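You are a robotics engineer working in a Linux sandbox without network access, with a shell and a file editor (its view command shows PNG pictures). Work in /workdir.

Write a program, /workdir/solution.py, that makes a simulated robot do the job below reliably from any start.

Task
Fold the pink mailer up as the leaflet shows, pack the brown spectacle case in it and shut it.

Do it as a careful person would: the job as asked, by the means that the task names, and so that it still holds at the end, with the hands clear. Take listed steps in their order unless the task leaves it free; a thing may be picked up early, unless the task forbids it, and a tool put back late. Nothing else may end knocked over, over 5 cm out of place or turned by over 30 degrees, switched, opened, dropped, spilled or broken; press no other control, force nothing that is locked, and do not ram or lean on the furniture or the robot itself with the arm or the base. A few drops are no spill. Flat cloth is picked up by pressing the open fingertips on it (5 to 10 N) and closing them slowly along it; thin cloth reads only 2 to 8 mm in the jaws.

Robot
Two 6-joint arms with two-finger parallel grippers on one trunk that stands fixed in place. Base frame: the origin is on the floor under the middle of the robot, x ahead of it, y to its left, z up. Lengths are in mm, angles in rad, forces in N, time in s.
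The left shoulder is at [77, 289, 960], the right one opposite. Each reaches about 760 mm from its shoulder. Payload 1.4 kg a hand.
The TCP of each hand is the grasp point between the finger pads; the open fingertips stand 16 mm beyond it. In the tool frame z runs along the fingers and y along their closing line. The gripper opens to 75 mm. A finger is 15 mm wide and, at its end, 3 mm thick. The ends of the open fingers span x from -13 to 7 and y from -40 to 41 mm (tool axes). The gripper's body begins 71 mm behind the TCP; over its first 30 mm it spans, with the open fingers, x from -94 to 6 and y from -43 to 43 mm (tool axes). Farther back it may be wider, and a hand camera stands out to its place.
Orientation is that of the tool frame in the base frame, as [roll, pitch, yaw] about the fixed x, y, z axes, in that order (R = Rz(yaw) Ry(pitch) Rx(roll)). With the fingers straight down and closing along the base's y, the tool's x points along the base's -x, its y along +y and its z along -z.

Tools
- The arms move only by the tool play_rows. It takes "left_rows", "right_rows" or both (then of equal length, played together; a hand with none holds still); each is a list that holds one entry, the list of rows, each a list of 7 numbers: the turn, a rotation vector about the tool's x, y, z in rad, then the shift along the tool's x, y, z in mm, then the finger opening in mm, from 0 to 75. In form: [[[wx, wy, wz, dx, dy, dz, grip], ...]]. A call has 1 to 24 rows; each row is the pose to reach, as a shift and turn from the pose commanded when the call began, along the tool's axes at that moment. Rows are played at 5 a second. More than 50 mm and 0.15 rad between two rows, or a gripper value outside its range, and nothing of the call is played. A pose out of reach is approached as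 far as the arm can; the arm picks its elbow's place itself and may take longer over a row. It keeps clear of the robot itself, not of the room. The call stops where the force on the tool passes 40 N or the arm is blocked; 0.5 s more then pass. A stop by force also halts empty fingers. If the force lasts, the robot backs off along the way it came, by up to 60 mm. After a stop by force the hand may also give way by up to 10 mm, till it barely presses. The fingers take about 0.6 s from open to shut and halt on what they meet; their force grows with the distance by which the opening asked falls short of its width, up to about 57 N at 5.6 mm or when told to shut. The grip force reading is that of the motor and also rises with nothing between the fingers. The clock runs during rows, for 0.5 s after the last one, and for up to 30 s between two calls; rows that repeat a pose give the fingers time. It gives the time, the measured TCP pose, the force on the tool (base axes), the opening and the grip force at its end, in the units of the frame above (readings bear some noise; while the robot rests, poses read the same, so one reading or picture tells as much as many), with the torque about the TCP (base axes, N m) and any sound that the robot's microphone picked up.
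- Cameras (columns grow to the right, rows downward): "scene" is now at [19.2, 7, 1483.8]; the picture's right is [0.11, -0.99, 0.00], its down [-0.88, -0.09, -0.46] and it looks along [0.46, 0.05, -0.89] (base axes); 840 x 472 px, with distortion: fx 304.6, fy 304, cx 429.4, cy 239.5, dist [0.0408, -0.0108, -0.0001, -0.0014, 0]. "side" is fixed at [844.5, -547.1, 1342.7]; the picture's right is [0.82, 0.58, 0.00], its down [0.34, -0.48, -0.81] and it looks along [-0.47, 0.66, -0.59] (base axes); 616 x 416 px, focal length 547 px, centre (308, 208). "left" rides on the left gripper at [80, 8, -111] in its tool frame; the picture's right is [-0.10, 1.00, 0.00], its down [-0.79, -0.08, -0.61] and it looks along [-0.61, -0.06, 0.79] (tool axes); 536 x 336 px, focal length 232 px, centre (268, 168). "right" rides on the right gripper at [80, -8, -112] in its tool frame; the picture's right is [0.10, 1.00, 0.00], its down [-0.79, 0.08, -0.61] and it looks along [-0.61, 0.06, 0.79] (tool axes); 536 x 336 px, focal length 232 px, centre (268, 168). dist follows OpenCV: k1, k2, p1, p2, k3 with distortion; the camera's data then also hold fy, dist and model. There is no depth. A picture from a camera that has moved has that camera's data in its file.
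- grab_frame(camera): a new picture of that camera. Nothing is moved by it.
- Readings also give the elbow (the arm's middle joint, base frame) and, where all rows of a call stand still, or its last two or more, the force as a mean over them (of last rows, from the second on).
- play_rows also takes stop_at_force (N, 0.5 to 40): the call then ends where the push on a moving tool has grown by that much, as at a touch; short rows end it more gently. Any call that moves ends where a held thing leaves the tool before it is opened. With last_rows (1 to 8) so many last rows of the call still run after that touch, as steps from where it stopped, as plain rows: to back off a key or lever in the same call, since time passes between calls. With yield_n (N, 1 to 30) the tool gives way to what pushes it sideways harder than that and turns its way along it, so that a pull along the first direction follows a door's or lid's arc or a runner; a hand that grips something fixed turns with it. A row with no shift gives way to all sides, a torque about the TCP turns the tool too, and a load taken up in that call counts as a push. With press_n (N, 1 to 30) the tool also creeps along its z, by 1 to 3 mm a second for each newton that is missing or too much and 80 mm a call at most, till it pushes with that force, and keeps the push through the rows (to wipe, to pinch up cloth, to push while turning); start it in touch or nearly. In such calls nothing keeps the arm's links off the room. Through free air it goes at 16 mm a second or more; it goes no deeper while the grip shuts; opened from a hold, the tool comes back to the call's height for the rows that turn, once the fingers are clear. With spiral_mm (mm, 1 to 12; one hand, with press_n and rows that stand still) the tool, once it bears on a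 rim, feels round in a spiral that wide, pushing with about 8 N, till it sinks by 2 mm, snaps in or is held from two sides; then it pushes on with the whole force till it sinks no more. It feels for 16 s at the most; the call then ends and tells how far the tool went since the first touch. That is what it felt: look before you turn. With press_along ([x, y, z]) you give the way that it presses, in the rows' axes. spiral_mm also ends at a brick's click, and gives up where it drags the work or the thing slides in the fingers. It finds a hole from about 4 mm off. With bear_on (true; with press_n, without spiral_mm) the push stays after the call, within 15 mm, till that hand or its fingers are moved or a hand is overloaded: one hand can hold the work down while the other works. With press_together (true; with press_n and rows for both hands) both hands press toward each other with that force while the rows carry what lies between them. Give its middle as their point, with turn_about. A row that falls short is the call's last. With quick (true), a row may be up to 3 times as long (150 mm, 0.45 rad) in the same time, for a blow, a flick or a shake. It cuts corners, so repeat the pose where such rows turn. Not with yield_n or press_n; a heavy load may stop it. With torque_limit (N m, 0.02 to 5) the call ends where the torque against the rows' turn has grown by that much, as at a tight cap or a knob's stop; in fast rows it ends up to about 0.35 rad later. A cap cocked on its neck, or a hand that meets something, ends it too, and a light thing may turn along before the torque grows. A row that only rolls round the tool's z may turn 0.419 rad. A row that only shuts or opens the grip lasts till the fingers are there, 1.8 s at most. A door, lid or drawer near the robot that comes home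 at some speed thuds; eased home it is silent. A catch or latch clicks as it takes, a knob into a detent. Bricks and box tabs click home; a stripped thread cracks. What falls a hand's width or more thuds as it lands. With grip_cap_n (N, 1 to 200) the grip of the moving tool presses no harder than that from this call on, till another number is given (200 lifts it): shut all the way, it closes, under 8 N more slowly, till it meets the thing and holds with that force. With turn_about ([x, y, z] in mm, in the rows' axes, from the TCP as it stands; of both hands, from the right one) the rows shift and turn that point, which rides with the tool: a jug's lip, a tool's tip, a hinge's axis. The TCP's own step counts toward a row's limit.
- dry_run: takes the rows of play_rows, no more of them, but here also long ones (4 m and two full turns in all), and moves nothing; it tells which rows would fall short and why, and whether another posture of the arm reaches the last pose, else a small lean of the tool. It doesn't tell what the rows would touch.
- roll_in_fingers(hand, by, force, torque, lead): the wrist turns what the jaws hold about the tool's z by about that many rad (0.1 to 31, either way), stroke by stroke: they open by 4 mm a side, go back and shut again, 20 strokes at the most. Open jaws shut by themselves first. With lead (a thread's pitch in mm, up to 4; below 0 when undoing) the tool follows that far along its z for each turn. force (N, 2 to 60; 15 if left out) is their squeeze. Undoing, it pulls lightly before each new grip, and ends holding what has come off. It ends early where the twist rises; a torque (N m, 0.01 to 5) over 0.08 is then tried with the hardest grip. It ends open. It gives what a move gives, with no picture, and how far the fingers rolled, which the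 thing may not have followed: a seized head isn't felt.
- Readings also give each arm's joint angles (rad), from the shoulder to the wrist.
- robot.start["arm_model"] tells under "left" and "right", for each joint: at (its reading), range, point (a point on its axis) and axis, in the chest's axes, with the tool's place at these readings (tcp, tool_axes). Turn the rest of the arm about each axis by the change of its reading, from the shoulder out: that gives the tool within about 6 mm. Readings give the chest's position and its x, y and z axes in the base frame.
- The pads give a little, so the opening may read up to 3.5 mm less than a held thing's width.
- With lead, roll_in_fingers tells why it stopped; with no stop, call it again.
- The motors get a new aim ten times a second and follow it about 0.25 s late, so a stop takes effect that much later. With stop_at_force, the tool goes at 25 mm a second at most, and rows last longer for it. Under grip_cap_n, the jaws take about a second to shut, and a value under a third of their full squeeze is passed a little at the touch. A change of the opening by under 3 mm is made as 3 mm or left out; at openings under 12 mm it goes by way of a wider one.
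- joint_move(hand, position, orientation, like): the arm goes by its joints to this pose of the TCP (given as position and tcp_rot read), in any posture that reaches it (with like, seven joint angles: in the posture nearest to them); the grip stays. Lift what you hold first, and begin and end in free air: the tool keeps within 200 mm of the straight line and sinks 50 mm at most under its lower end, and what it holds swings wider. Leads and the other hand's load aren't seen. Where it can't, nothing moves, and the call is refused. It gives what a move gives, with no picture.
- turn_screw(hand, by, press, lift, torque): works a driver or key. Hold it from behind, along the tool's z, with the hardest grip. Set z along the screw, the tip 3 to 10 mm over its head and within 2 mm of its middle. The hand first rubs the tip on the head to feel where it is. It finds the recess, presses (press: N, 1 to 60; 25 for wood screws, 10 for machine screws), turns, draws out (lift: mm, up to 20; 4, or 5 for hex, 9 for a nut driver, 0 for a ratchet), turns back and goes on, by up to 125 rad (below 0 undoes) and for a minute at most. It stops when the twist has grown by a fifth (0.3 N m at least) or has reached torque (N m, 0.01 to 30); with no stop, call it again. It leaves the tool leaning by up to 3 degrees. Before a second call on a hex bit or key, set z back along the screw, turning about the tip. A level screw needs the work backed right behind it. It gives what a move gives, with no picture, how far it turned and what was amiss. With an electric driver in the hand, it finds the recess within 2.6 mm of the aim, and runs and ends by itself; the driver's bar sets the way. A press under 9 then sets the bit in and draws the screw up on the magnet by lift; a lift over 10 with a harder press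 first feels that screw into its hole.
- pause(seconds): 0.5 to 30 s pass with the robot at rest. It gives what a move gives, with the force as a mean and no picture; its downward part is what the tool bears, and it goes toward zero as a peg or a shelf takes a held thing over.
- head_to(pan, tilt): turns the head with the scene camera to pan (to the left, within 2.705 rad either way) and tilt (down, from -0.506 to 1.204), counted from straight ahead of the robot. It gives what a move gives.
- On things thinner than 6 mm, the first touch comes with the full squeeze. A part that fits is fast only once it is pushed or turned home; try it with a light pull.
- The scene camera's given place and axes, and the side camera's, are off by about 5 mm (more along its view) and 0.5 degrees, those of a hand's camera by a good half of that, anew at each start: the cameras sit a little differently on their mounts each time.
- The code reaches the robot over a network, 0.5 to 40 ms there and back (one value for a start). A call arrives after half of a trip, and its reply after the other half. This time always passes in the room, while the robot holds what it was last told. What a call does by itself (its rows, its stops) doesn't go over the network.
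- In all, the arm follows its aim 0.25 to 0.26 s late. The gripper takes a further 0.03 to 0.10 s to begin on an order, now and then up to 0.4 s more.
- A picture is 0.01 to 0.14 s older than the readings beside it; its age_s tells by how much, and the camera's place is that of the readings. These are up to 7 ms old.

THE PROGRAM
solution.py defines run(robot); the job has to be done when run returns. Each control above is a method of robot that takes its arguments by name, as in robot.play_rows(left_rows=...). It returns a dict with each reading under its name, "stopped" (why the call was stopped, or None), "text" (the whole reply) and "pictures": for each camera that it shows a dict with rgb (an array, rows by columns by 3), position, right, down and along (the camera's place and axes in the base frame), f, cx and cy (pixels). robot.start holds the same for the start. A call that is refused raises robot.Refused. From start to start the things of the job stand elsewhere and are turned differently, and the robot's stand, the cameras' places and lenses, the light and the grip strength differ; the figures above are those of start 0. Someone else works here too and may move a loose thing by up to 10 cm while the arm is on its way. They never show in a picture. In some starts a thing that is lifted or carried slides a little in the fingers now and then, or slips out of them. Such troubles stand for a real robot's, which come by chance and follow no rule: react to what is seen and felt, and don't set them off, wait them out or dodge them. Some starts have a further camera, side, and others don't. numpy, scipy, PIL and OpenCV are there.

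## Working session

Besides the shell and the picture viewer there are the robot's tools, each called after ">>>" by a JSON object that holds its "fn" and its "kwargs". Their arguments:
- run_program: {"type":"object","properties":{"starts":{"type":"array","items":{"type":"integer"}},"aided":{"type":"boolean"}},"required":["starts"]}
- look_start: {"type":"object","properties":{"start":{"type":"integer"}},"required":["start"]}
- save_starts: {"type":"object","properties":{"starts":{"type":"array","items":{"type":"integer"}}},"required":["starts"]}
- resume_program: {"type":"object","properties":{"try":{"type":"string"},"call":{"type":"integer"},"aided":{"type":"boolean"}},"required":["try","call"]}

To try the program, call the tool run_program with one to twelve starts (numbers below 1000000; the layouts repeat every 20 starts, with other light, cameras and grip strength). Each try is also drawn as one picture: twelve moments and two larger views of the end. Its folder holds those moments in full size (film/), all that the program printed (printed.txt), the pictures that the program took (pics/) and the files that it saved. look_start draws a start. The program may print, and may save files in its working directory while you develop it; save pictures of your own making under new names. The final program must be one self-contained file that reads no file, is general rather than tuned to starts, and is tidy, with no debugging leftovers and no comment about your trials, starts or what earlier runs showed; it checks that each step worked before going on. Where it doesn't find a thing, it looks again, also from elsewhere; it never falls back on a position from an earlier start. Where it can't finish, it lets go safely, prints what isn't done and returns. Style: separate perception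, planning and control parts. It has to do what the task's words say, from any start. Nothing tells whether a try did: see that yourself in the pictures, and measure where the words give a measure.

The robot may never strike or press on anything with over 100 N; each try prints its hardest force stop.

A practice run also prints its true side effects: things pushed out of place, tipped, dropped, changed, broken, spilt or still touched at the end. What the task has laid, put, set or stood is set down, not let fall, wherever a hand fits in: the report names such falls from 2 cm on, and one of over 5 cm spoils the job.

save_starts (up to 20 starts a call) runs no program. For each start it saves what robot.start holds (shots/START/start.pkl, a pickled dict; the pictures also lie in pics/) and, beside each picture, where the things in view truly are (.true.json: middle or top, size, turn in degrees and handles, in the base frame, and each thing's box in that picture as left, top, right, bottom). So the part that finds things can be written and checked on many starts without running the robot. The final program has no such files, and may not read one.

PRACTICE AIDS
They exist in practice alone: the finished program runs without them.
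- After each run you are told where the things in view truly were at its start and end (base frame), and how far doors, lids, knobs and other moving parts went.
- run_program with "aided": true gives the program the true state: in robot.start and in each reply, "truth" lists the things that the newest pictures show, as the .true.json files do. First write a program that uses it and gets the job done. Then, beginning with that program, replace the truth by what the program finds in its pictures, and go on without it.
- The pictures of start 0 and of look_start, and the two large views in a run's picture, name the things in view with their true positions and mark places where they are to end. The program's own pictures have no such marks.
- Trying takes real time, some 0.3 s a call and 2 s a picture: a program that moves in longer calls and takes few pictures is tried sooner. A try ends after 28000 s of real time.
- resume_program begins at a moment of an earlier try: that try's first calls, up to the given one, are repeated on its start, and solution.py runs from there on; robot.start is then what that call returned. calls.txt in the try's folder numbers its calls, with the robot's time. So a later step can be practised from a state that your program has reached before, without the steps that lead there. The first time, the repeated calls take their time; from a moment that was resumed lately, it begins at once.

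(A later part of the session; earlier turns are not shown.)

```bash
cd /workdir; cat src/p8_steps.py
```

```text
# ------------------------------------------------------------------ the job


HANDOVER = np.array([540, -60, TABLE_Z])
PARKING = np.array([314, 104, 0])
SEARCH_PLACES = {"right": [(620, -250), (560, -50), (420, 50)], "left": [(520, 100), (380, 150)]}


def search_views(bench):
    """The scene camera's view, then those of the hands from over the table."""
    bench.rest(*SIDES)
    yield bench.view("scene")
    for side, places in SEARCH_PLACES.items():
        for x, y in places:
            yield bench.peer(side, np.array([x, y, TABLE_Z]))
        bench.rest(side)


def locate_case(bench):
    """Finds the case from afar, then from near by with the right hand's camera."""
    case = next((case for case in map(find_case, search_views(bench)) if case is not None), None)
    if case is None:
        raise Trouble("the case can't be found")
    if "left" in bench.watching:
        bench.rest("left")
    near = find_case(bench.peer("right", case[:3, 3]), case[:3, 3])
    return case if near is None else near


def take_case(bench, side, case, grasp):
    """Grasps the case and lifts it off the table; returns the hand's way in the case's frame."""
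    bench.approach(case, **{side: hovering(grasp)})
    bench.hands.follow(case, {side: [grasp.raised(30), grasp]})
    bench.hands.grip(side, 0, 30, 3)
    held = Way(inverse(case) @ bench.hands.tool(side), 0)
    if abs(bench.hands.width(side) - CASE[1]) > 7:
        raise Trouble("the case isn't in the jaws")
    bench.hands.follow(case, {side: [held.raised(18)]})
    return held


def move_case(bench, side, case, grasp, place):
    held, goal = take_case(bench, side, case, grasp), case_frame(bench.arms[side], place, grasp)
    bench.hands.follow(goal, {side: [held.raised(18), held.pushing(-Z * 2)]}, step=16)
    rep(bench, side, 'set', cams=())
    bench.hands.grip(side, OPEN, rows=2)
    bench.hands.follow(goal, {side: [grasp, grasp.raised(30), hovering(grasp)]})


def pull_case(bench, side, case, hook):
    pulled = hook.shifted(unit(hook.tool[:3, 0] * [1, 1, 0]) * 115)
    bench.approach(case, **{side: hovering(hook)})
    bench.hands.follow(case, {side: [hook.raised(30), hook, pulled, pulled.raised(70)]}, step=8)


def fetch_case(bench, case, place):
    """Brings the case to a place, or at least nearer to the right hand."""
    for side, goal in (("right", place), ("right", HANDOVER), ("left", HANDOVER)):
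        grasp = case_grasp(bench.arms[side], case, goal)
        if grasp:
            return move_case(bench, side, case, grasp, goal)
    for side in ("right", "left"):
        hook = case_hook(bench.arms[side], case)
        if hook:
            return pull_case(bench, side, case, hook)
    raise Trouble("the case is out of reach")


def park_case(bench, place):
    """Sets the case aside, where it's clear of the folding and easy to take."""
    for _ in range(5):
        case = locate_case(bench)
        print('case', case[:2, 3].round(), round(heading(case)), 'goal', place[:2].round(), TRUTH['C']['centre'], TRUTH['C']['yaw'], TRUTH['C']['tilt'])
        if np.linalg.norm(case[:2, 3] - place[:2]) < 25:
            return
        bench.attempt(fetch_case, case, place)
    raise Trouble("the case can't be set aside")


def slide_blank(bench, work):
    """Two fingertips slide the blank toward the work frame."""
    tracks = drag_tracks(bench.arms, bench.table, bench.frame, work)
    plans = {side: drag_ways(bench.arms[side], track, 9) for side, track in tracks.items()}
    bench.approach(ROOM, **{side: down[0] for side, (down, _) in plans.items()})
    bench.hands.follow(ROOM, {side: down for side, (down, _) in plans.items()})
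    bench.hands.drive(ROOM, {side: along for side, (_, along) in plans.items()}, step=10)
    bench.rise(60, *SIDES)
    bench.overlook()


def lift_side_flap(bench, side):
    """Pinches the flat inner wall against its crease and pivots, so that it keeps a set."""
    out = X * -SIDES[side]
    landing = lift_landing(out[:2] * 149.5, out, 57, 270, 15)
    bench.hold(side, landing)
    landed = bench.here(side, landing[0].point)
    bench.move(side, [lift_way(landed, out, tilt) for tilt in (-1.5, -0.5)])
    bench.hands.grip(side, 0, 13, 6)
    for tilts in ((0.5, 1.5, 2.5, 4, 6), (9, 13, 18), (24, 30), (36,), (42,), (48,)):
        ways = [lift_way(landed, out, tilt) for tilt in tilts]
        if bench.hands.width(side) < 35 or not can_reach(bench.arms[side], [bench.frame @ ways[-1].tool]):
            break
        bench.move(side, ways, grip=0, step=2)
    rep(bench, side, 'up', cams=())
    bench.hands.grip(side, OPEN)
    bench.move(side, [lift_way(landed, out, 15, 5), lift_way(landed, out, 15, 0).raised(50)], grip=OPEN)


def lift_front_wall(bench):
    """The left hand tilts the blank by its flap, so that the right one can take the front wall."""
    outside, under, lifted, lowered = flap_lift_ways()
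    bench.hold("left", [outside.raised(90), outside.raised(12), outside, under])
    bench.hands.grip("left", 0, 15, 2)
    bench.move("left", [lifted], grip=0)
    pinch = front_pinch_ways()
    bench.hold("right", [pinch[0].backed(110), pinch[0]])
    rep(bench, 'right', 'under', pinch[0].point); zs(bench)
    bench.move("left", [lowered], grip=0)
    bench.move("right", pinch[1:], grip_cap_n=200)
    bench.hands.grip("right", 0, 30, 2)
    rep(bench, 'right', 'clamp')
    bench.move("left", [under.raised(8)], grip=0)
    bench.hands.grip("left", 36, rows=1)
    bench.move("left", [outside.shifted([-10, 0, 4]), outside.shifted([-20, 0, 60])])
    bench.move("right", [pinch[-1].pushing(-Z * 4)])
    rep(bench, 'right', 'press')
    bench.move("right", [*pinch[-2::-1], pinch[0].backed(110)], grip_cap_n=200)


def scoop_back_wall(bench):
    """A press on the lifted front wall tips the lid off the table, so that a finger gets under."""
    rests = bench.angles
    hold = holding((-10, -8), 18, 12, 8, -33)
    touch, flat = (at(hold[-1].tool[:3, :3], [-25, -56.5 - 32 * cos(a), BOARD + 32 * sin(a)])
                   for a in (rests["front"], 0))
    bench.hold("right", [touch.raised(70), touch.raised(8), touch, flat.pushing(-Z * 6)])
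    rep(bench, 'right', 'seesaw', cams=('side',))
    under = scoop_ways(rests, [8])[0].shifted([4, -4, 0])
    bench.hold("left", [under.shifted([-90, -40, 90]), under.shifted([-72, -5, 25]), under.shifted([-62, 0, 0]), under])
    rep(bench, 'left', 'under', under.point, cams=('side',))
    bench.move("right", [flat, touch.raised(15), hold[-1].raised(45), *hold[1:]])
    rep(bench, 'right', 'hold', cams=('side',))
    bench.drive(left=scoop_ways(rests, [20, 32, 44, 56, 68, 78, 86, 88]))
    rep(bench, 'left', 'end', under.point, cams=('side',))
    back = scoop_ways({**rests, "back": 43}, [70, 55, 43])
    clear = back[-1].shifted([0, 10, -10])
    bench.move("left", [*back, clear, clear.shifted([-85, -10, 25]), clear.shifted([-100, -40, 80])])
    bench.leave("right")


def raise_back_wall(bench):
    """Folds the back wall far over, so that it springs back to about upright."""
    rests = bench.angles
    rest = rests["back"]
    hold = holding((20, -33), 18, 11, 28, -42)
    bench.hold("right", hold)
    ways = back_wall_ways(rests, [*np.linspace(rest - 8, 110, 8), 119, 128, 136, 143, 149, 152, 152])
    behind = ways[0].shifted(np.array([0, sin(rest), -cos(rest)]) * np.interp(rest, [45, 80], [26, 10]) + Z * 4)
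    bench.hold("left", [behind.shifted([-100, -40, 80]), behind.shifted([-80, -5, 15]), behind])
    bench.drive(left=ways, right=braced(hold[-1], ways))
    rep(bench, 'left', 'end', cams=())
    back = back_wall_ways({**rests, "back": 78}, [132, 117, 102, 89, 78])
    bench.move_both(left=back, right=[hold[-1]])
    bench.move("left", [back[-1].shifted([0, 22, -3]), back[-1].shifted([-60, 30, 20]), back[-1].shifted([-110, 15, 60])])
    bench.leave("right")


def raise_front_wall(bench):
    rests = bench.angles
    hold = holding((0, 13), 19, 182, -26, -8)
    ways = front_wall_ways(rests, [*np.linspace(rests["front"], 130, 10), 140, 148, 156, 163, 168, 168])
    bench.hold("left", hold)
    bench.hold("right", [ways[0].shifted([0, -30, 70]), ways[0].shifted([0, -14, 3]), ways[0].shifted([0, -3, 0])])
    bench.drive(right=ways, left=braced(hold[-1], ways))
    rep(bench, 'right', 'end', cams=())
    back = front_wall_ways({**rests, "front": 90}, [145, 130, 115, 100, 88])
    bench.move_both(right=back, left=[hold[-1]])
    bench.move("right", [back[-1].shifted([0, -15, 5]), back[-1].shifted([20, -25, 70])])
    bench.leave("left")


def fold_ears(bench, side, ears):
    """One hand holds the base while the other bends ears in far enough to stay."""
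    rests = dict(bench.angles)
    bench.hold(OTHER[side], holding(*EAR_HOLDS[OTHER[side]]))
    for ear in ears:
        ways = ear_ways(rests, ear, [*np.linspace(rests[ear] - 25, 140, 10), 152, 158])
        above = ways[0].backed(100) if "back" in ear else ways[0].raised(70)
        if ear == ears[0]:
            bench.approach(**{side: above})
        bench.move(side, [above, ways[0].backed(0)])
        bench.drive(**{side: ways[1:]})
        rep(bench, side, 'end', cams=('side',))
        rests[ear] = 78
        back = ear_ways(rests, ear, [140, 120, 100])
        bench.move(side, [*back, back[-1].backed(100)])
    bench.leave(OTHER[side])


def take_front_wall(bench, side):
    grasp = front_grasp(side)
    bench.hold(side, [grasp.raised(90), grasp.raised(30), grasp])
    bench.hands.grip(side, 0, 15, 3)


def leave_front_wall(bench, side):
    bench.hands.grip(side, front_grasp(side).opening, rows=2)
    bench.move(side, [front_grasp(side).raised(90)])


def shift_tray(bench, goal):
    """Takes the tray by its front wall and slides it to a frame."""
    take_front_wall(bench, "left")
    held = Way(bench.here("left").tool, 0)
    bench.frame = goal
    bench.move("left", [held], step=6)
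    leave_front_wall(bench, "left")


def square_walls(bench):
    """Sets front and back wall upright against each other, so that their ears stand low enough for the rolls."""
    come, push = squaring_ways(bench.angles)
    take_front_wall(bench, "right")
    bench.hold("left", come)
    bench.drive(2, left=push)
    rep(bench, 'left', 'end', TIP_EDGE)
    bench.move("left", [push[2].shifted([0, 8, 0]), *come[::-1]])
    leave_front_wall(bench, "right")


def hold_tray(bench, side):
    """A hand keeps the tray in place: by the roll on its side if that is closed, else by the base."""
    if not is_closed(bench.angles, side):
        return bench.hold(side, holding(*WALL_HOLDS[side]))
    grasp = roll_grasp(side)
    bench.hold(side, [grasp.raised(90), grasp.raised(40), grasp])
    bench.hands.grip(side, 0, 30, 3)
    bench.move(side, [Way(bench.here(side).tool, 0, force=-Z * 10)])


def release_tray(bench, side):
    if is_closed(bench.angles, side):
        bench.move(side, [bench.here(side)])
        bench.hands.grip(side, roll_grasp(side).opening, rows=2)
    bench.leave(side)


def crease_side_wall(bench, side):
    """Breaks in the creases at the outer wall's top and foot, which the softer third one would spare."""
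    hold_tray(bench, OTHER[side])
    sheathe = sheathe_ways(side)
    bench.hold(side, [sheathe[0].raised(90), sheathe[0].raised(12), sheathe[0]])
    bench.drive(5, **{side: sheathe[1:]})
    for radius in (51, 54, 57):
        bench.drive(5, **{side: clamp_ways(side, radius)})
        bench.hands.grip(side, 0, 45, 5)
        rep(bench, side, 'clamp', sheathe[-1].point)
        if all(bench.reaches(side, way, 15, step=5, grip=0) for way in crease_ways(side, radius)):
            break
        bench.hands.grip(side, 21)
    bench.hands.grip(side, 30)
    here = bench.here(side)
    bench.move(side, [here.backed(0), here.backed(90)])
    release_tray(bench, OTHER[side])


def crimp_side_wall(bench, side):
    """The shut jaws lean inward till the tabs click, then ease off. Returns whether they did."""
    for lean in range(0, 37, 4):
        bench.move(side, [crimp_way(side, lean, 57, min(4 + lean / 2, 12))], grip_cap_n=200)
        clicked = "click" in bench.hands.reading["text"]
        if clicked:
            break
    rep(bench, side, f'crimp{lean}')
    for cap in (57, 38, 22, 10):
        bench.move(side, [crimp_way(side, lean + 5, cap, cap / 5)], grip_cap_n=cap)
        bench.hands.grip(side, 0, cap, 2)
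    way = crimp_way(side, lean + 5, 0, 0)
    way.opening = bench.hands.width(side) + 14
    bench.move(side, [way], grip_cap_n=200)
    bench.hands.grip(side, way.opening, rows=2)
    bench.move(side, [way.backed(25), way.backed(45), way.backed(45).raised(50)])
    return clicked


def close_side_wall(bench, side):
    """Stands the outer wall up and rolls the inner one over the ears, till its tabs click."""
    rests, other = bench.angles, OTHER[side]
    hold_tray(bench, other)
    stand = stand_ways(side, np.linspace(min(rests[f"{side} outer"], 25) - 10, 89, 5))
    bench.hold(side, [stand[0].backed(90), stand[0].backed(0)])
    bench.drive(6, **{side: stand[1:] + roll_over_ways(side)})
    for cap in (12, 30):
        bench.move(side, [crimp_way(side, 0, cap, 2)], grip_cap_n=cap)
        bench.hands.grip(side, 0, cap, 3)
        rep(bench, side, 'squeeze', stand[0].point)
    if bench.hands.width(side) < 5:
        raise Trouble(f"the {side} wall isn't in the jaws")
    release_tray(bench, other)
    bench.rest(other)
    crimp_side_wall(bench, side)


def pack_case(bench):
    case = locate_case(bench)
    grasp = case_grasp(bench.arms["right"], case)
    print('case', case[:2, 3].round(), round(heading(case)), TRUTH['C']['centre'], TRUTH['C']['yaw'])
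    if grasp is None:
        fetch_case(bench, case, apply(bench.frame, PARKING))
        return
    seated = seat_way(take_case(bench, "right", case, grasp))
    for shift in ([225, 10, 18], [215, -10, 72], [0, -10, 72]):
        bench.move("right", [seated.shifted(shift)], step=20)
        if abs(bench.hands.width("right") - CASE[1]) > 7:
            raise Trouble("the case has slipped")
        rep(bench, 'right', 'over', cams=())
    bench.move("right", [seated.raised(55)])
    seat_case(bench, seated)


def centre_case(bench):
    """Takes the packed case again and sets it in the middle, so that the wings have room."""
    grasp = packed_grasp(bench.case)
    bench.hold("right", [grasp.shifted([30, -30, 110]), grasp.raised(55), grasp])
    bench.hands.grip("right", 0, 30, 3)
    held = Way(bench.here("right").tool, 0)
    bench.move("right", [held.raised(6)])
    seat_case(bench, seat_way(Way(inverse(bench.case) @ held.tool)))


def seat_case(bench, seated):
    bench.move("right", [seated.raised(8), seated.pushing(-Z * 3)])
    rep(bench, 'right', 'down')
    seated.opening = 62
    bench.hands.grip("right", 62, rows=2)
    bench.move("right", [seated, seated.raised(55), seated.shifted([30, -30, 110])])


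def bend_flaps(bench, flaps, stages):
    """Each hand named takes a flap of the lid and leads it through folds, so that they keep a set."""
    rests = bench.angles
    entries = {side: flap_grip_ways(rests, side, flap) for side, flap in flaps.items()}
    bench.approach(**{side: ways[0] for side, ways in entries.items()})
    bench.move_both(**entries)
    bench.hands.play({side: [(bench.hands.goal[side], NO_LOAD, 0)] * 3 for side in flaps}, grip_cap_n=30)
    for folds in stages:
        ways = {side: turned(rests, folds, flap, entries[side][-1]) for side, flap in flaps.items()}
        press = -Z * 4 / len(flaps) * (folds is not stages[-1])
        bench.hands.follow(bench.frame, {side: [way.pushing(press)] for side, way in ways.items()}, grip=0)
        rep(bench, list(flaps)[0], 'bend')
    bench.move_both(**{side: [way, way, way.backed(60)] for side, way in ways.items()})
    rep(bench, list(flaps)[0], 'free')


def bend_wings(bench):
    bend_flaps(bench, {side: f"{side} wing" for side in SIDES}, WING_FOLDS)


def bend_tuck(bench):
    bend_flaps(bench, {"left": "tuck"}, TUCK_FOLDS)


def double_wing(bench, side):
    """While the other wing is held, a bent wing is folded flat on the lid, so that it stays square."""
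    other = OTHER[side]
    hold = flap_grip_ways(bench.angles, other, f"{other} wing")
    come, push, leave = wing_ways(bench.angles, side)
    bench.hold(other, hold)
    bench.hands.grip(other, 0, 30, 3)
    held = Way(hold[-1].tool, 0, force=-Z * 2.5)
    bench.hold(side, come)
    bench.drive(3, **{side: push, other: braced(held, push)})
    bench.hands.grip(side, 0, 40, 3)
    rep(bench, side, 'flat', push[-1].point)
    bench.move(side, leave)
    rep(bench, side, 'free', push[-1].point)
    bench.move(other, [hold[-1], *hold[::-1]])


def crease_lid(bench):
    """Takes the lid down once, so that it stays half shut."""
    ways = lid_crease_ways(bench.angles)
    bench.hold("right", [ways[0].shifted([15, 5, 35]), ways[0].shifted([0, 6, 8])])
    bench.move("right", ways, step=8)
    rep(bench, 'right', 'lower', TIP_EDGE)
    bench.move("right", [ways[-1].shifted([0, 8, 40]), ways[-1].shifted([0, 30, 85]), ways[-1].shifted([40, 30, 110])])


def hook_lid(bench, hook):
    bench.hold("left", [hook.shifted([-110, 35, 70]), hook.shifted([0, 22, 28]), hook.shifted([0, 10, 4]), hook.shifted([0, 3, 0])])


def unhook_lid(bench):
    bench.move("left", bench.entries["left"][::-1])


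def fold_tuck(bench):
    """While the left hand holds the lid ajar, the right one takes the tuck flap well past square."""
    hook, fold = tuck_crease_ways(bench.angles)
    hook_lid(bench, hook[0])
    bench.hold("right", [fold[0].shifted([60, -22, 40]), fold[0].shifted([0, -14, 4])])
    bench.chase(left=hook[:1] * 2 + hook, right=[fold[0].shifted([0, -y, 4]) for y in (6, 0)] + fold)
    rep(bench, 'right', 'bent', TIP_EDGE)
    bench.move_both(right=[way.shifted(0) for way in fold[-2:1:-2]] + [fold[1].shifted([0, -15, 0])], left=[hook[0].shifted([0, 5, 0])])
    bench.move("right", bench.entries["right"])
    unhook_lid(bench)


def shut_lid(bench):
    """The left hand brings the lid down while the right one steers the tuck flap inside the front wall."""
    hook, tuck = tuck_in_ways(bench.angles)
    hook_lid(bench, hook[0])
    bench.hold("right", [tuck[0].shifted([50, -15, 40]), tuck[0].shifted([0, 0, 8])])
    bench.chase(left=hook, right=tuck)
    rep(bench, 'right', 'in', TIP_EDGE)
    way = bench.here("right")
    bench.move_both(right=[way.shifted([0, -20, 8]), way.shifted([70, -40, 40])], left=[hook_way(78, 4)])
    rep(bench, 'left', 'alone', hook[0].point)
    bench.drive(6, left=[hook_way(lid, 5) for lid in (82, 88)])
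    rep(bench, 'left', 'shut', hook[0].point)
    unhook_lid(bench)


def press_lid(bench):
    """Presses the lid home near its front edge."""
    touch = lid_way(bench.angles["lid"], 0, 92)
    bench.hold("left", [touch.raised(60), touch.raised(10), touch])
    bench.move("left", [lid_way(90, 2, 92), lid_way(90, 10, 92)], step=4)
    rep(bench, 'left', 'home', TIP_EDGE)
    bench.rise(50, "left")
```

```bash
cd /workdir; sed -n 1,420p src/p6_plan.py
```

```text
# ------------------------------------------------------------------ planning


def stance(camera, lean_x=0.0, lean_y=0.0):
    """A hand pointing down, its camera toward that bearing, its wrist leant toward x and y."""
    return rotation(np.radians([-lean_y, lean_x, 0])) @ turn(Z, camera) @ np.diag([1.0, -1, -1])


def at(matrix, place, point=TIP, opening=0.0, **push):
    """The way that brings a point of the hand to a place."""
    return Way(pose(matrix, np.asarray(place, float) - matrix @ point), opening, point, **push)


def pad(matrix, toward, opening=OPEN):
    """The inner edge of the fingertip that lies in that direction."""
    return TIP + Y * np.sign(matrix[:, 1] @ toward) * opening / 2


HAND_HULL = np.vstack([finger_corners(1, OPEN), finger_corners(-1, OPEN), PALM, CAMERA_BODY])
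INWARD = unit([1, 1, 0])


def is_clear(arm, joints, floor, depth):
    """Whether hand and wrist are above a height, off the robot's body and not too far in."""
    tool, axles, _ = arm.chain(joints)
    points = np.vstack([apply(tool, HAND_HULL), axles[3:] - [40, 0, 40]])
    return (points[:, 2].min() > floor and (points @ INWARD).max() < depth
            and not ((points[:, 0] < 215) & (points[:, 2] < 875)).any()
            and np.linalg.norm(points[:, :2], axis=1).min() > 190
            and (joints > arm.limits[0] + 0.05).all() and (joints < arm.limits[1] - 0.05).all())


def rest_joints(arm):
    s = SIDES[arm.side]
    return arm.solve(pose(stance(180 - 20 * s), [270, 370 * s, 980]), arm.home)[0]


def survey_joints(arm, frame, seed, count=8):
    """Postures as unlike as may be, one after another, from which the hand sees the blank."""
    random, depth = np.random.default_rng(seed), frame[:3, 3] @ INWARD + 200
    start, options = rest_joints(arm), []
    for _ in range(600):
        target = apply(frame, [random.uniform(-60, 60), random.uniform(-30, 70), 0])
        home = bearing(arm.points[1] - target)
        toward, lean = home + random.uniform(-120, 120), random.uniform(0, 45)
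        matrix = stance(home + random.uniform(-100, 100), lean * cos(toward), lean * sin(toward))
        camera = pose(matrix, [0, 0, 0]) @ arm.mount
        place = target - camera[:3, 2] * random.uniform(250, 340) - camera[:3, 3]
        if camera[2, 2] < -0.6:
            joints, miss = arm.solve(pose(matrix, place), start)
            if miss < 1 and 0.5 < joints[2] < 2.7 and is_clear(arm, joints, TABLE_Z + 80, depth):
                options.append(joints)
        if len(options) == 60:
            break
    chosen = [np.median(options, 0)]
    while len(chosen) <= count:
        chosen.append(max(options, key=lambda a: min(np.linalg.norm(a - b) for b in chosen)))
    route, left = [start], chosen[1:]
    while left:
        route.append(left.pop(np.argmin([np.linalg.norm(a - route[-1]) for a in left])))
    return route[1:]


def lookout_joints(arm, target, toward, distance, near, steepest):
    """The posture in which the hand's camera looks at the target from that bearing.

    The picture begins so near before the target, which keeps the most of it clear of the fingers.
    """
    out = np.array([cos(toward), sin(toward), 0])
    for slant in range(steepest, 80, 5):
        eye = target + distance * (out * sin(slant) + Z * cos(slant))
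        lean = bearing([eye[2] - TABLE_Z, distance * sin(slant) - near])
        matrix = stance(toward, *out[:2] * lean)
        joints, miss = arm.solve(pose(matrix, eye - matrix @ arm.mount[:3, 3]), arm.home)
        if miss < 1 and joints[2] > 0.4:
            break
    return joints


def work_frame(table):
    """Where on the table the mailer is folded: between the arms, its lid away from them."""
    footing = [(98, -56, 0), (0, -108, 0), (200, 0, 0)]
    for y in range(-20, 200, 5):
        frame = on_table(425, y, -70)
        if least_margin(table, apply(frame, footing)) > 20:
            return frame
    raise Trouble("there is no room on the table to fold the mailer")


def can_reach(arm, tools):
    joints = arm.home
    for tool in tools:
        joints, miss = arm.solve(tool, joints)
        if miss > 1 or joints[2] < 0.3:
            return False
    return True


def hovering(way):
    return way.raised(30).backed(35)


def easiest(options, scales, way_for, usable):
    """The usable way with the smallest options, or None."""
    ordered = sorted(product(*options), key=lambda option: np.linalg.norm(np.divide(option, scales)))
    return next(filter(usable, (way_for(*option) for option in ordered)), None)


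def can_come_down(arm, frame, way):
    return can_reach(arm, [frame @ stage.tool for stage in (hovering(way), way.raised(30), way)])


def case_grasp(arm, case, place=None):
    """The jaws across the case, the wrist leaning toward its nearer end, so as to reach the place too."""
    end, flank = np.sign(apply(inverse(case), arm.points[1])[:2])

    def way_for(lean, tilt, along):
        matrix = turn(X, -flank * tilt) @ stance(90 - 90 * end, end * lean)
        return at(matrix, [end * along, 0, 5 + 40 * sin(tilt) + max(lean - 33, 0) / 2], opening=OPEN)

    def usable(way):
        return can_come_down(arm, case, way) and (
            place is None or can_come_down(arm, case_frame(arm, place, way), way))

    return easiest(((0, 15, 30, 40, 47), (0, 6, 12), (0, 20, 40, 55)), (25, 8, 22), way_for, usable)


def case_hook(arm, case):
    """Both fingertips behind a case that lies too far off and broadside to be grasped."""
    end, flank = np.sign(apply(inverse(case), arm.points[1])[:2])

    def way_for(lean, skew, along):
        toward = flank * (90 - skew * end)
        return at(stance(toward, lean * cos(toward), lean * sin(toward)),
                  [end * along, -flank * (42 + 37 * sin(skew)), 18], TIP_EDGE, OPEN)

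    return easiest(((30, 40, 45, 50), (0, 15, 30), (0, 20, 40)), (25, 15, 20), way_for,
                   lambda way: can_come_down(arm, case, way))


def case_frame(arm, place, grasp):
    """The case at a place, with the end by which it's grasped toward the arm's shoulder."""
    return on_table(*place[:2], bearing(arm.points[1] - place) + 180 * (grasp.tool[0, 0] < 0))


def seat_way(held):
    """Sets the held case down on the base, the wrist leaning to the right and away from the lid."""
    level = max((pose(turn(Z, yaw), Z * BOARD) @ held.tool for yaw in (0, 180)), key=lambda tool: tool[0, 0])
    tilt = 10 - np.degrees(np.arcsin(level[1, 2]))
    return at(turn(X, tilt) @ level[:3, :3], apply(level, TIP) + Z * 12 * abs(sin(tilt)))


def packed_grasp(case):
    return Way(case @ at(turn(X, 10) @ stance(0, 20), [0, 0, 12]).tool, 64)


def pressing(arm, place, **push):
    """A shut hand on a place near the table, leaning toward its shoulder as far as it must."""
    home = arm.points[1] - place
    lean, toward = np.clip((np.linalg.norm(home[:2]) - 430) / 3.8, 0, 50), bearing(home)
    return at(stance(toward, lean * cos(toward), lean * sin(toward)), place, **push)


def drag_tracks(arms, table, frame, goal):
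    """For each hand, the track of a spot on the blank by which it's slid toward the goal."""
    spots = np.array(list(product(range(-190, 191, 20), range(-90, 251, 20), [BOARD])))
    rim = 18 * np.array([(cos(a), sin(a), 0) for a in range(0, 360, 45)])
    spots = spots[(panel_at(spots[:, None] + rim) >= 0).all(1)]
    for share in (1, 0.6, 0.3):
        tracks = np.stack([apply(between(frame, goal, part), spots)
                           for part in np.linspace(0, share, 9)], 1)
        usable = np.array([t[:, 0].min() > 315 and least_margin(table, t) > 25 for t in tracks])
        reach = [np.linalg.norm(tracks - arm.points[1], axis=2).max(1) for arm in arms.values()]
        strain = [np.where(usable & (r < 635), np.maximum(r, 520), np.inf) for r in reach]
        apart = tracks[:, None] - tracks[None]
        span = np.linalg.norm(apart[:, :, 0], axis=-1)
        cost = np.where((span > 200) & (apart[..., 1].min(-1) > 150),
                        strain[0][:, None] + strain[1] - span / 3, np.inf)
        if np.isfinite(cost.min()):
            return dict(zip(arms, tracks[list(np.unravel_index(cost.argmin(), cost.shape))]))
    raise Trouble("the blank is out of the hands' reach")


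def drag_ways(arm, track, press):
    """The ways of a hand that comes down on a spot, and of one that slides it along a track."""
    down, length = -Z * press, np.linalg.norm(track[-1] - track[0])
    drive = (track[-1] - track[0]) / max(length, 10)
    return ([pressing(arm, track[0] + Z * 50), pressing(arm, track[0] + Z * 4),
             pressing(arm, track[0], force=down)],
            [pressing(arm, place, force=down + 0.5 * press * drive, drive=drive)
             for place in [*track, track[-1]]])


def lift_landing(crease, out, width, camera, lean):
    """Open fingers astride a flap: one comes down just inside its crease, one beyond its edge.

    The wrist leans along the crease, toward the camera's side.
    """
    matrix = turn(np.cross(out, Z), -4.5) @ stance(camera, lean * cos(camera), lean * sin(camera))
    inset = min(20, OPEN - 3 - width)
    opening = min(width + inset + 5, OPEN)
    way = at(matrix, np.array([*crease, BOARD]) - out * inset, pad(matrix, -out, opening), opening)
    return [way.raised(80), way.raised(12), way.raised(4), way.pushing(-Z * 15)]


def lift_way(landed, out, tilt, press=21):
    """The hand pivots on the inner fingertip, so that the outer one takes the flap's edge up."""
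    return at(turn(np.cross(out, Z), tilt) @ landed.tool[:3, :3], landed.place(), landed.point,
              landed.opening, force=-Z * press)


def flap_lift_ways():
    """Jaws outside the left flap and over it, then with the blank tilted a lot and a little."""
    outside, under = (astride("left", out, 7, 30, 45, 2) for out in (220, 194))
    return [outside, under] + [at(turn(X, -tilt) @ under.tool[:3, :3], [-out, 0, height], under.point)
                               for tilt, out, height in ((6, 190, 110), (4, 197, 50))]


def front_pinch_ways():
    """Jaws that slide over the lifted front wall and shut on it, bending it up."""
    matrix = turn(X, 40) @ stance(0, 30)
    return [at(matrix, [28, y, z], pad(matrix, -Y, opening), opening) for y, z, opening in
            ((-91, 6, 62), (-90, 6, 45), (-89, 7, 30), (-80, 13, 15), (-68, 22, 0))]


def through(keys, step=16):
    """Rows of numbers filled in between, so that the first one changes by a step at most."""
    keys = np.array(keys, float)
    rows = [keys[0]]
    for a, b in zip(keys, keys[1:]):
        count = max(1, int(np.ceil(abs(b[0] - a[0]) / step)))
        rows += [a + (b - a) * (k + 1) / count for k in range(count)]
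    return rows


def folding(rests, folds, panel, spot, matrix, point=TIP, opening=0.0, stay=0.0):
    """The way that holds creases at the given angles by pushing on a spot of a panel's outside.

    stay is a further force toward the crease, which keeps the finger on and the mailer down.
    """
    poses = panel_poses({**rests, **folds})
    frame, (creases, axes) = poses[NAMES.index(panel)], crease_lines(poses)
    place = apply(frame, [*spot, -BOARD / 2])
    levers = [np.cross(axes[j], place - creases[j]) for j in map(NAMES.index, folds)]
    moments = [crease_moment(name, angle, rests.get(name, 0)) for name, angle in folds.items()]
    force = np.linalg.lstsq(levers, moments, rcond=None)[0] - frame[:3, :3] @ PANELS[panel][2] * stay
    return at(matrix, place, point, opening, force=force, drive=frame[:3, 2])


def rolling(rests, folds, panel, edge, matrix, opening, stay=0.0, depth=13, back=False):
    """A finger that takes a panel along by its edge and rolls over that onto its face.

    It reaches past the edge by the depth, and pushes with the pad of the outer finger
    or else with the back of the inner one.
    """
    out, frame = PANELS[panel][2], panel_poses({**rests, **folds})[NAMES.index(panel)]
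    facing = Y * np.sign(matrix[:, 1] @ -out)
    tip = TIP + facing * (opening / 2 + 2.5 if back else -opening / 2)
    shank = tip + depth * (0.27 * back * facing - Z)
    if matrix @ (tip - shank) @ frame[:3, 2] > 0:
        return folding(rests, folds, panel, edge - out[:2] * depth, matrix, tip, opening, stay)
    askew = 1 - (matrix @ facing @ frame[:3, 2]) ** 2
    return folding(rests, folds, panel, edge, matrix, shank, opening, stay + 2.5 * askew ** 0.5)


def holding(place, force, *lean):
    """A shut hand that comes down on the base to keep it from sliding."""
    way = at(stance(*lean), [*place, BOARD])
    above = way.backed(90)
    return [above.shifted(-Y * max(above.place()[1] + 30, 0)), way.raised(14), way.raised(4),
            way.pushing(-Z * force)]


def blend(angle, marks, *stances):
    """The stance that lies among those given as the angle does among their marks."""
    return stance(*(np.interp(angle, marks, values) for values in zip(*stances)))


def scoop_ways(rests, angles):
    """Open jaws reach over the lid's left rim, and the lower one takes it up."""
    def way(angle):
        matrix = blend(angle, [15, 88], (270, -62, -10), (235, -69, -20))
        return folding(rests, {"back": angle}, "back", (-82, 128), matrix, pad(matrix, -Z), OPEN)

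    return [way(angle) for angle in angles]


def braced(hold, ways):
    """The ways of a holding hand that takes up the sideways push of the other one."""
    return [hold.pushing(-0.7 * way.force * [1, 1, 0]) for way in ways]


def back_wall_ways(rests, angles):
    def way(angle):
        matrix = blend(angle, [45, 100, 135, 160], (278, -55, -6), (268, -52, 14), (268, -46, 14), (268, -24, 8))
        spot = [np.interp(angle, [70, 120], ends) for ends in ([-77, -68], [126, 110])]
        return folding(rests, {"back": angle}, "back", spot, matrix)

    return [way(angle) for angle in angles]


def squaring_ways(rests):
    """The left hand comes in behind the back wall and pushes it upright."""
    ways = [folding(rests, {"back": angle}, "back", (-77, 100), blend(angle, [60, 95], (285, -44, 13), (280, -44, 8)),
                    TIP_EDGE) for angle in np.linspace(rests["back"] - 8, 96, 5)]
    behind = ways[0].shifted([0, 8, 0])
    return [behind.shifted([-85, -55, 65]), behind.shifted([-58, -4, 12]), behind], ways


def front_grasp(side):
    return at(flanking(side, 23), [-33 * SIDES[side], -56.5, 30], opening=36)


def front_wall_ways(rests, angles):
    def way(angle):
        matrix = blend(angle, [60, 110], (23, 39, -25), (23, 39, -45))
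        return rolling(rests, {"front": angle}, "front", np.array([62, -108.0]), matrix, 20, 1)

    return [way(angle) for angle in angles]


def finger_edges(side, opening):
    """Points along the four long edges of one finger."""
    corners = finger_corners(side, opening).reshape(-1, 4, 3)
    return np.vstack([np.linspace(a, b, 6).reshape(-1, 3) for a, b in zip(corners[:3], corners[1:])])


def nudging(rests, folds, panel, spot, matrix, finger=0, opening=0):
    """Shut fingers, or the one given, push on a panel's outside with whichever part leads.

    The spot is where the tip lies over the panel.
    """
    index = NAMES.index(panel)
    points = np.vstack([finger_edges(side, opening) for side in ([finger] if finger else (1, -1))])
    axes = panel_poses({**rests, **folds})[index, :3, :3]
    flat = (points - TIP - Y * finger * opening / 2) @ matrix.T @ axes + [*spot, 0]
    lead = np.where(panel_at(flat) == index, flat[:, 2], -np.inf).argmax()
    return folding(rests, folds, panel, flat[lead, :2], matrix, points[lead], opening)


def ear_way(rests, ear, angle, matrix):
    spot = [np.interp(angle, [70, 130], ends) for ends in ([138, 135], [69, 76])]
    return nudging(rests, {ear: angle}, ear, np.sign(PANELS[ear][3][0]) * spot, matrix)


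EAR_STANCES = {"left back ear": ((248, -46, -5), (273, -39, -23), (276, -8, -38)),
               "left front ear": ((318, -30, -6), (268, -38, -13), (210, -40, -3)),
               "right back ear": ((224, 35, -23), (228, 42, -22), (236, 12, -40)),
               "right front ear": ((232, 31, -12), (275, 40, -14), (305, 47, -3))}
EAR_HOLDS = {"right": ((78, 0), 14, -5, 36, -4), "left": ((-65, -3), 14, 186, -20, 0)}


def ear_ways(rests, ear, angles):
    return [ear_way(rests, ear, angle, blend(angle, [20, 70, 158], *EAR_STANCES[ear])) for angle in angles]


WALL_HOLDS = {"left": ((-42, -6), 17, 270, -10, -23), "right": ((32, -12), 17, 268, 8, -24)}


def astride(side, out, height, opening, lean, tilt=30, swivel=0):
    """Jaws astride a side flap, placed by the tip of the outer finger and leaning outward."""
    s = -SIDES[side]
    matrix = turn(Z, -swivel * s) @ turn(Y, lean * s) @ stance(270, 0, -tilt)
    return at(matrix, [out * s, 0, height], pad(matrix, X * s, opening), opening)


def roll_grasp(side):
    return astride(side, 112, 24, 36, 0, 40)


def on_outer_wall(angle, radius):
    """How far out and how high a place on a side wall's outer face lies."""
    return (98 + radius * cos(angle) + BOARD / 2 * sin(angle),
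            BOARD / 2 + radius * sin(angle) - BOARD / 2 * cos(angle))


def sheathing(side, push, *row):
    deeper, lift = turn(Y, -row[3] * SIDES[side]) @ -Z, turn(Y, -row[3] * SIDES[side]) @ X * SIDES[side]
    return astride(side, *row).pushing(push * (deeper + 0.7 * lift), deeper)


def sheathe_ways(side):
    """Open jaws slide over the lifted side flap as far as its top crease, raising it a little."""
    rows = ((0, 220, 7, 36, 42, 5, 16), (1, 196, 7, 36, 42, 5, 16), (3, 172, 6, 34, 42, 8, 10),
            (2, 162, 11, 30, 40, 14, 4), (3, 153, 19, 27, 35, 21), (3, 145, 26, 24, 30, 27))
    return [sheathing(side, *row) for row in rows]


def clamp_ways(side, radius):
    """The jaws close on the flap, their tips that far from the outer wall's foot."""
    return [sheathing(side, push, *on_outer_wall(34, radius), opening, 27) for push, opening in ((3, 21), (2, 13), (2, 5))]


def crease_ways(side, radius):
    """The shut jaws keep the flap straight while they lay the outer wall down and take it up again."""
    ways = []
    for angle, lean, push in ((26, 14, -2), (17, 2, -3), (8, -9, -4), (3, -18, -6), (15, -14, 0),
                              (35, -12, 1), (52, -12, 2), (64, -12, 2), (50, -4, 0), (34, 8, 0)):
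        way = astride(side, *np.add(on_outer_wall(angle, radius), [0, 1]), 3, lean)
        ways.append(way.pushing(turn(Y, angle * SIDES[side]) @ Z * push))
    return ways


def stand_ways(side, angles):
    """With the flap between the wide open jaws, the outer finger stands the outer wall up."""
    inward = [turn(Y, angle * SIDES[side]) @ Z for angle in angles]
    return [astride(side, *on_outer_wall(angle, 43), OPEN, 45, np.interp(angle, [30, 75], [18, 30]))
            .pushing(2 * way, way) for angle, way in zip(angles, inward)]


def roll_over_ways(side):
    """The outer finger backs the outer wall while the inner one takes the inner wall down."""
    return [astride(side, 100, height, opening, lean).pushing(-Z * press + X * SIDES[side], -Z)
            for height, opening, lean, press in ((47, 58, 46, 0), (46, 48, 34, 1), (43, 45, 18, 2), (37, 42, 7, 3),
                                                 (30, 36, 2, 3), (24, 30, 0, 3), (21, 23, 0, 2))]


def crimp_way(side, lean, squeeze, press):
    """The jaws, shut on the roll, lean inward, so that the inner finger drags the inner wall down."""
```

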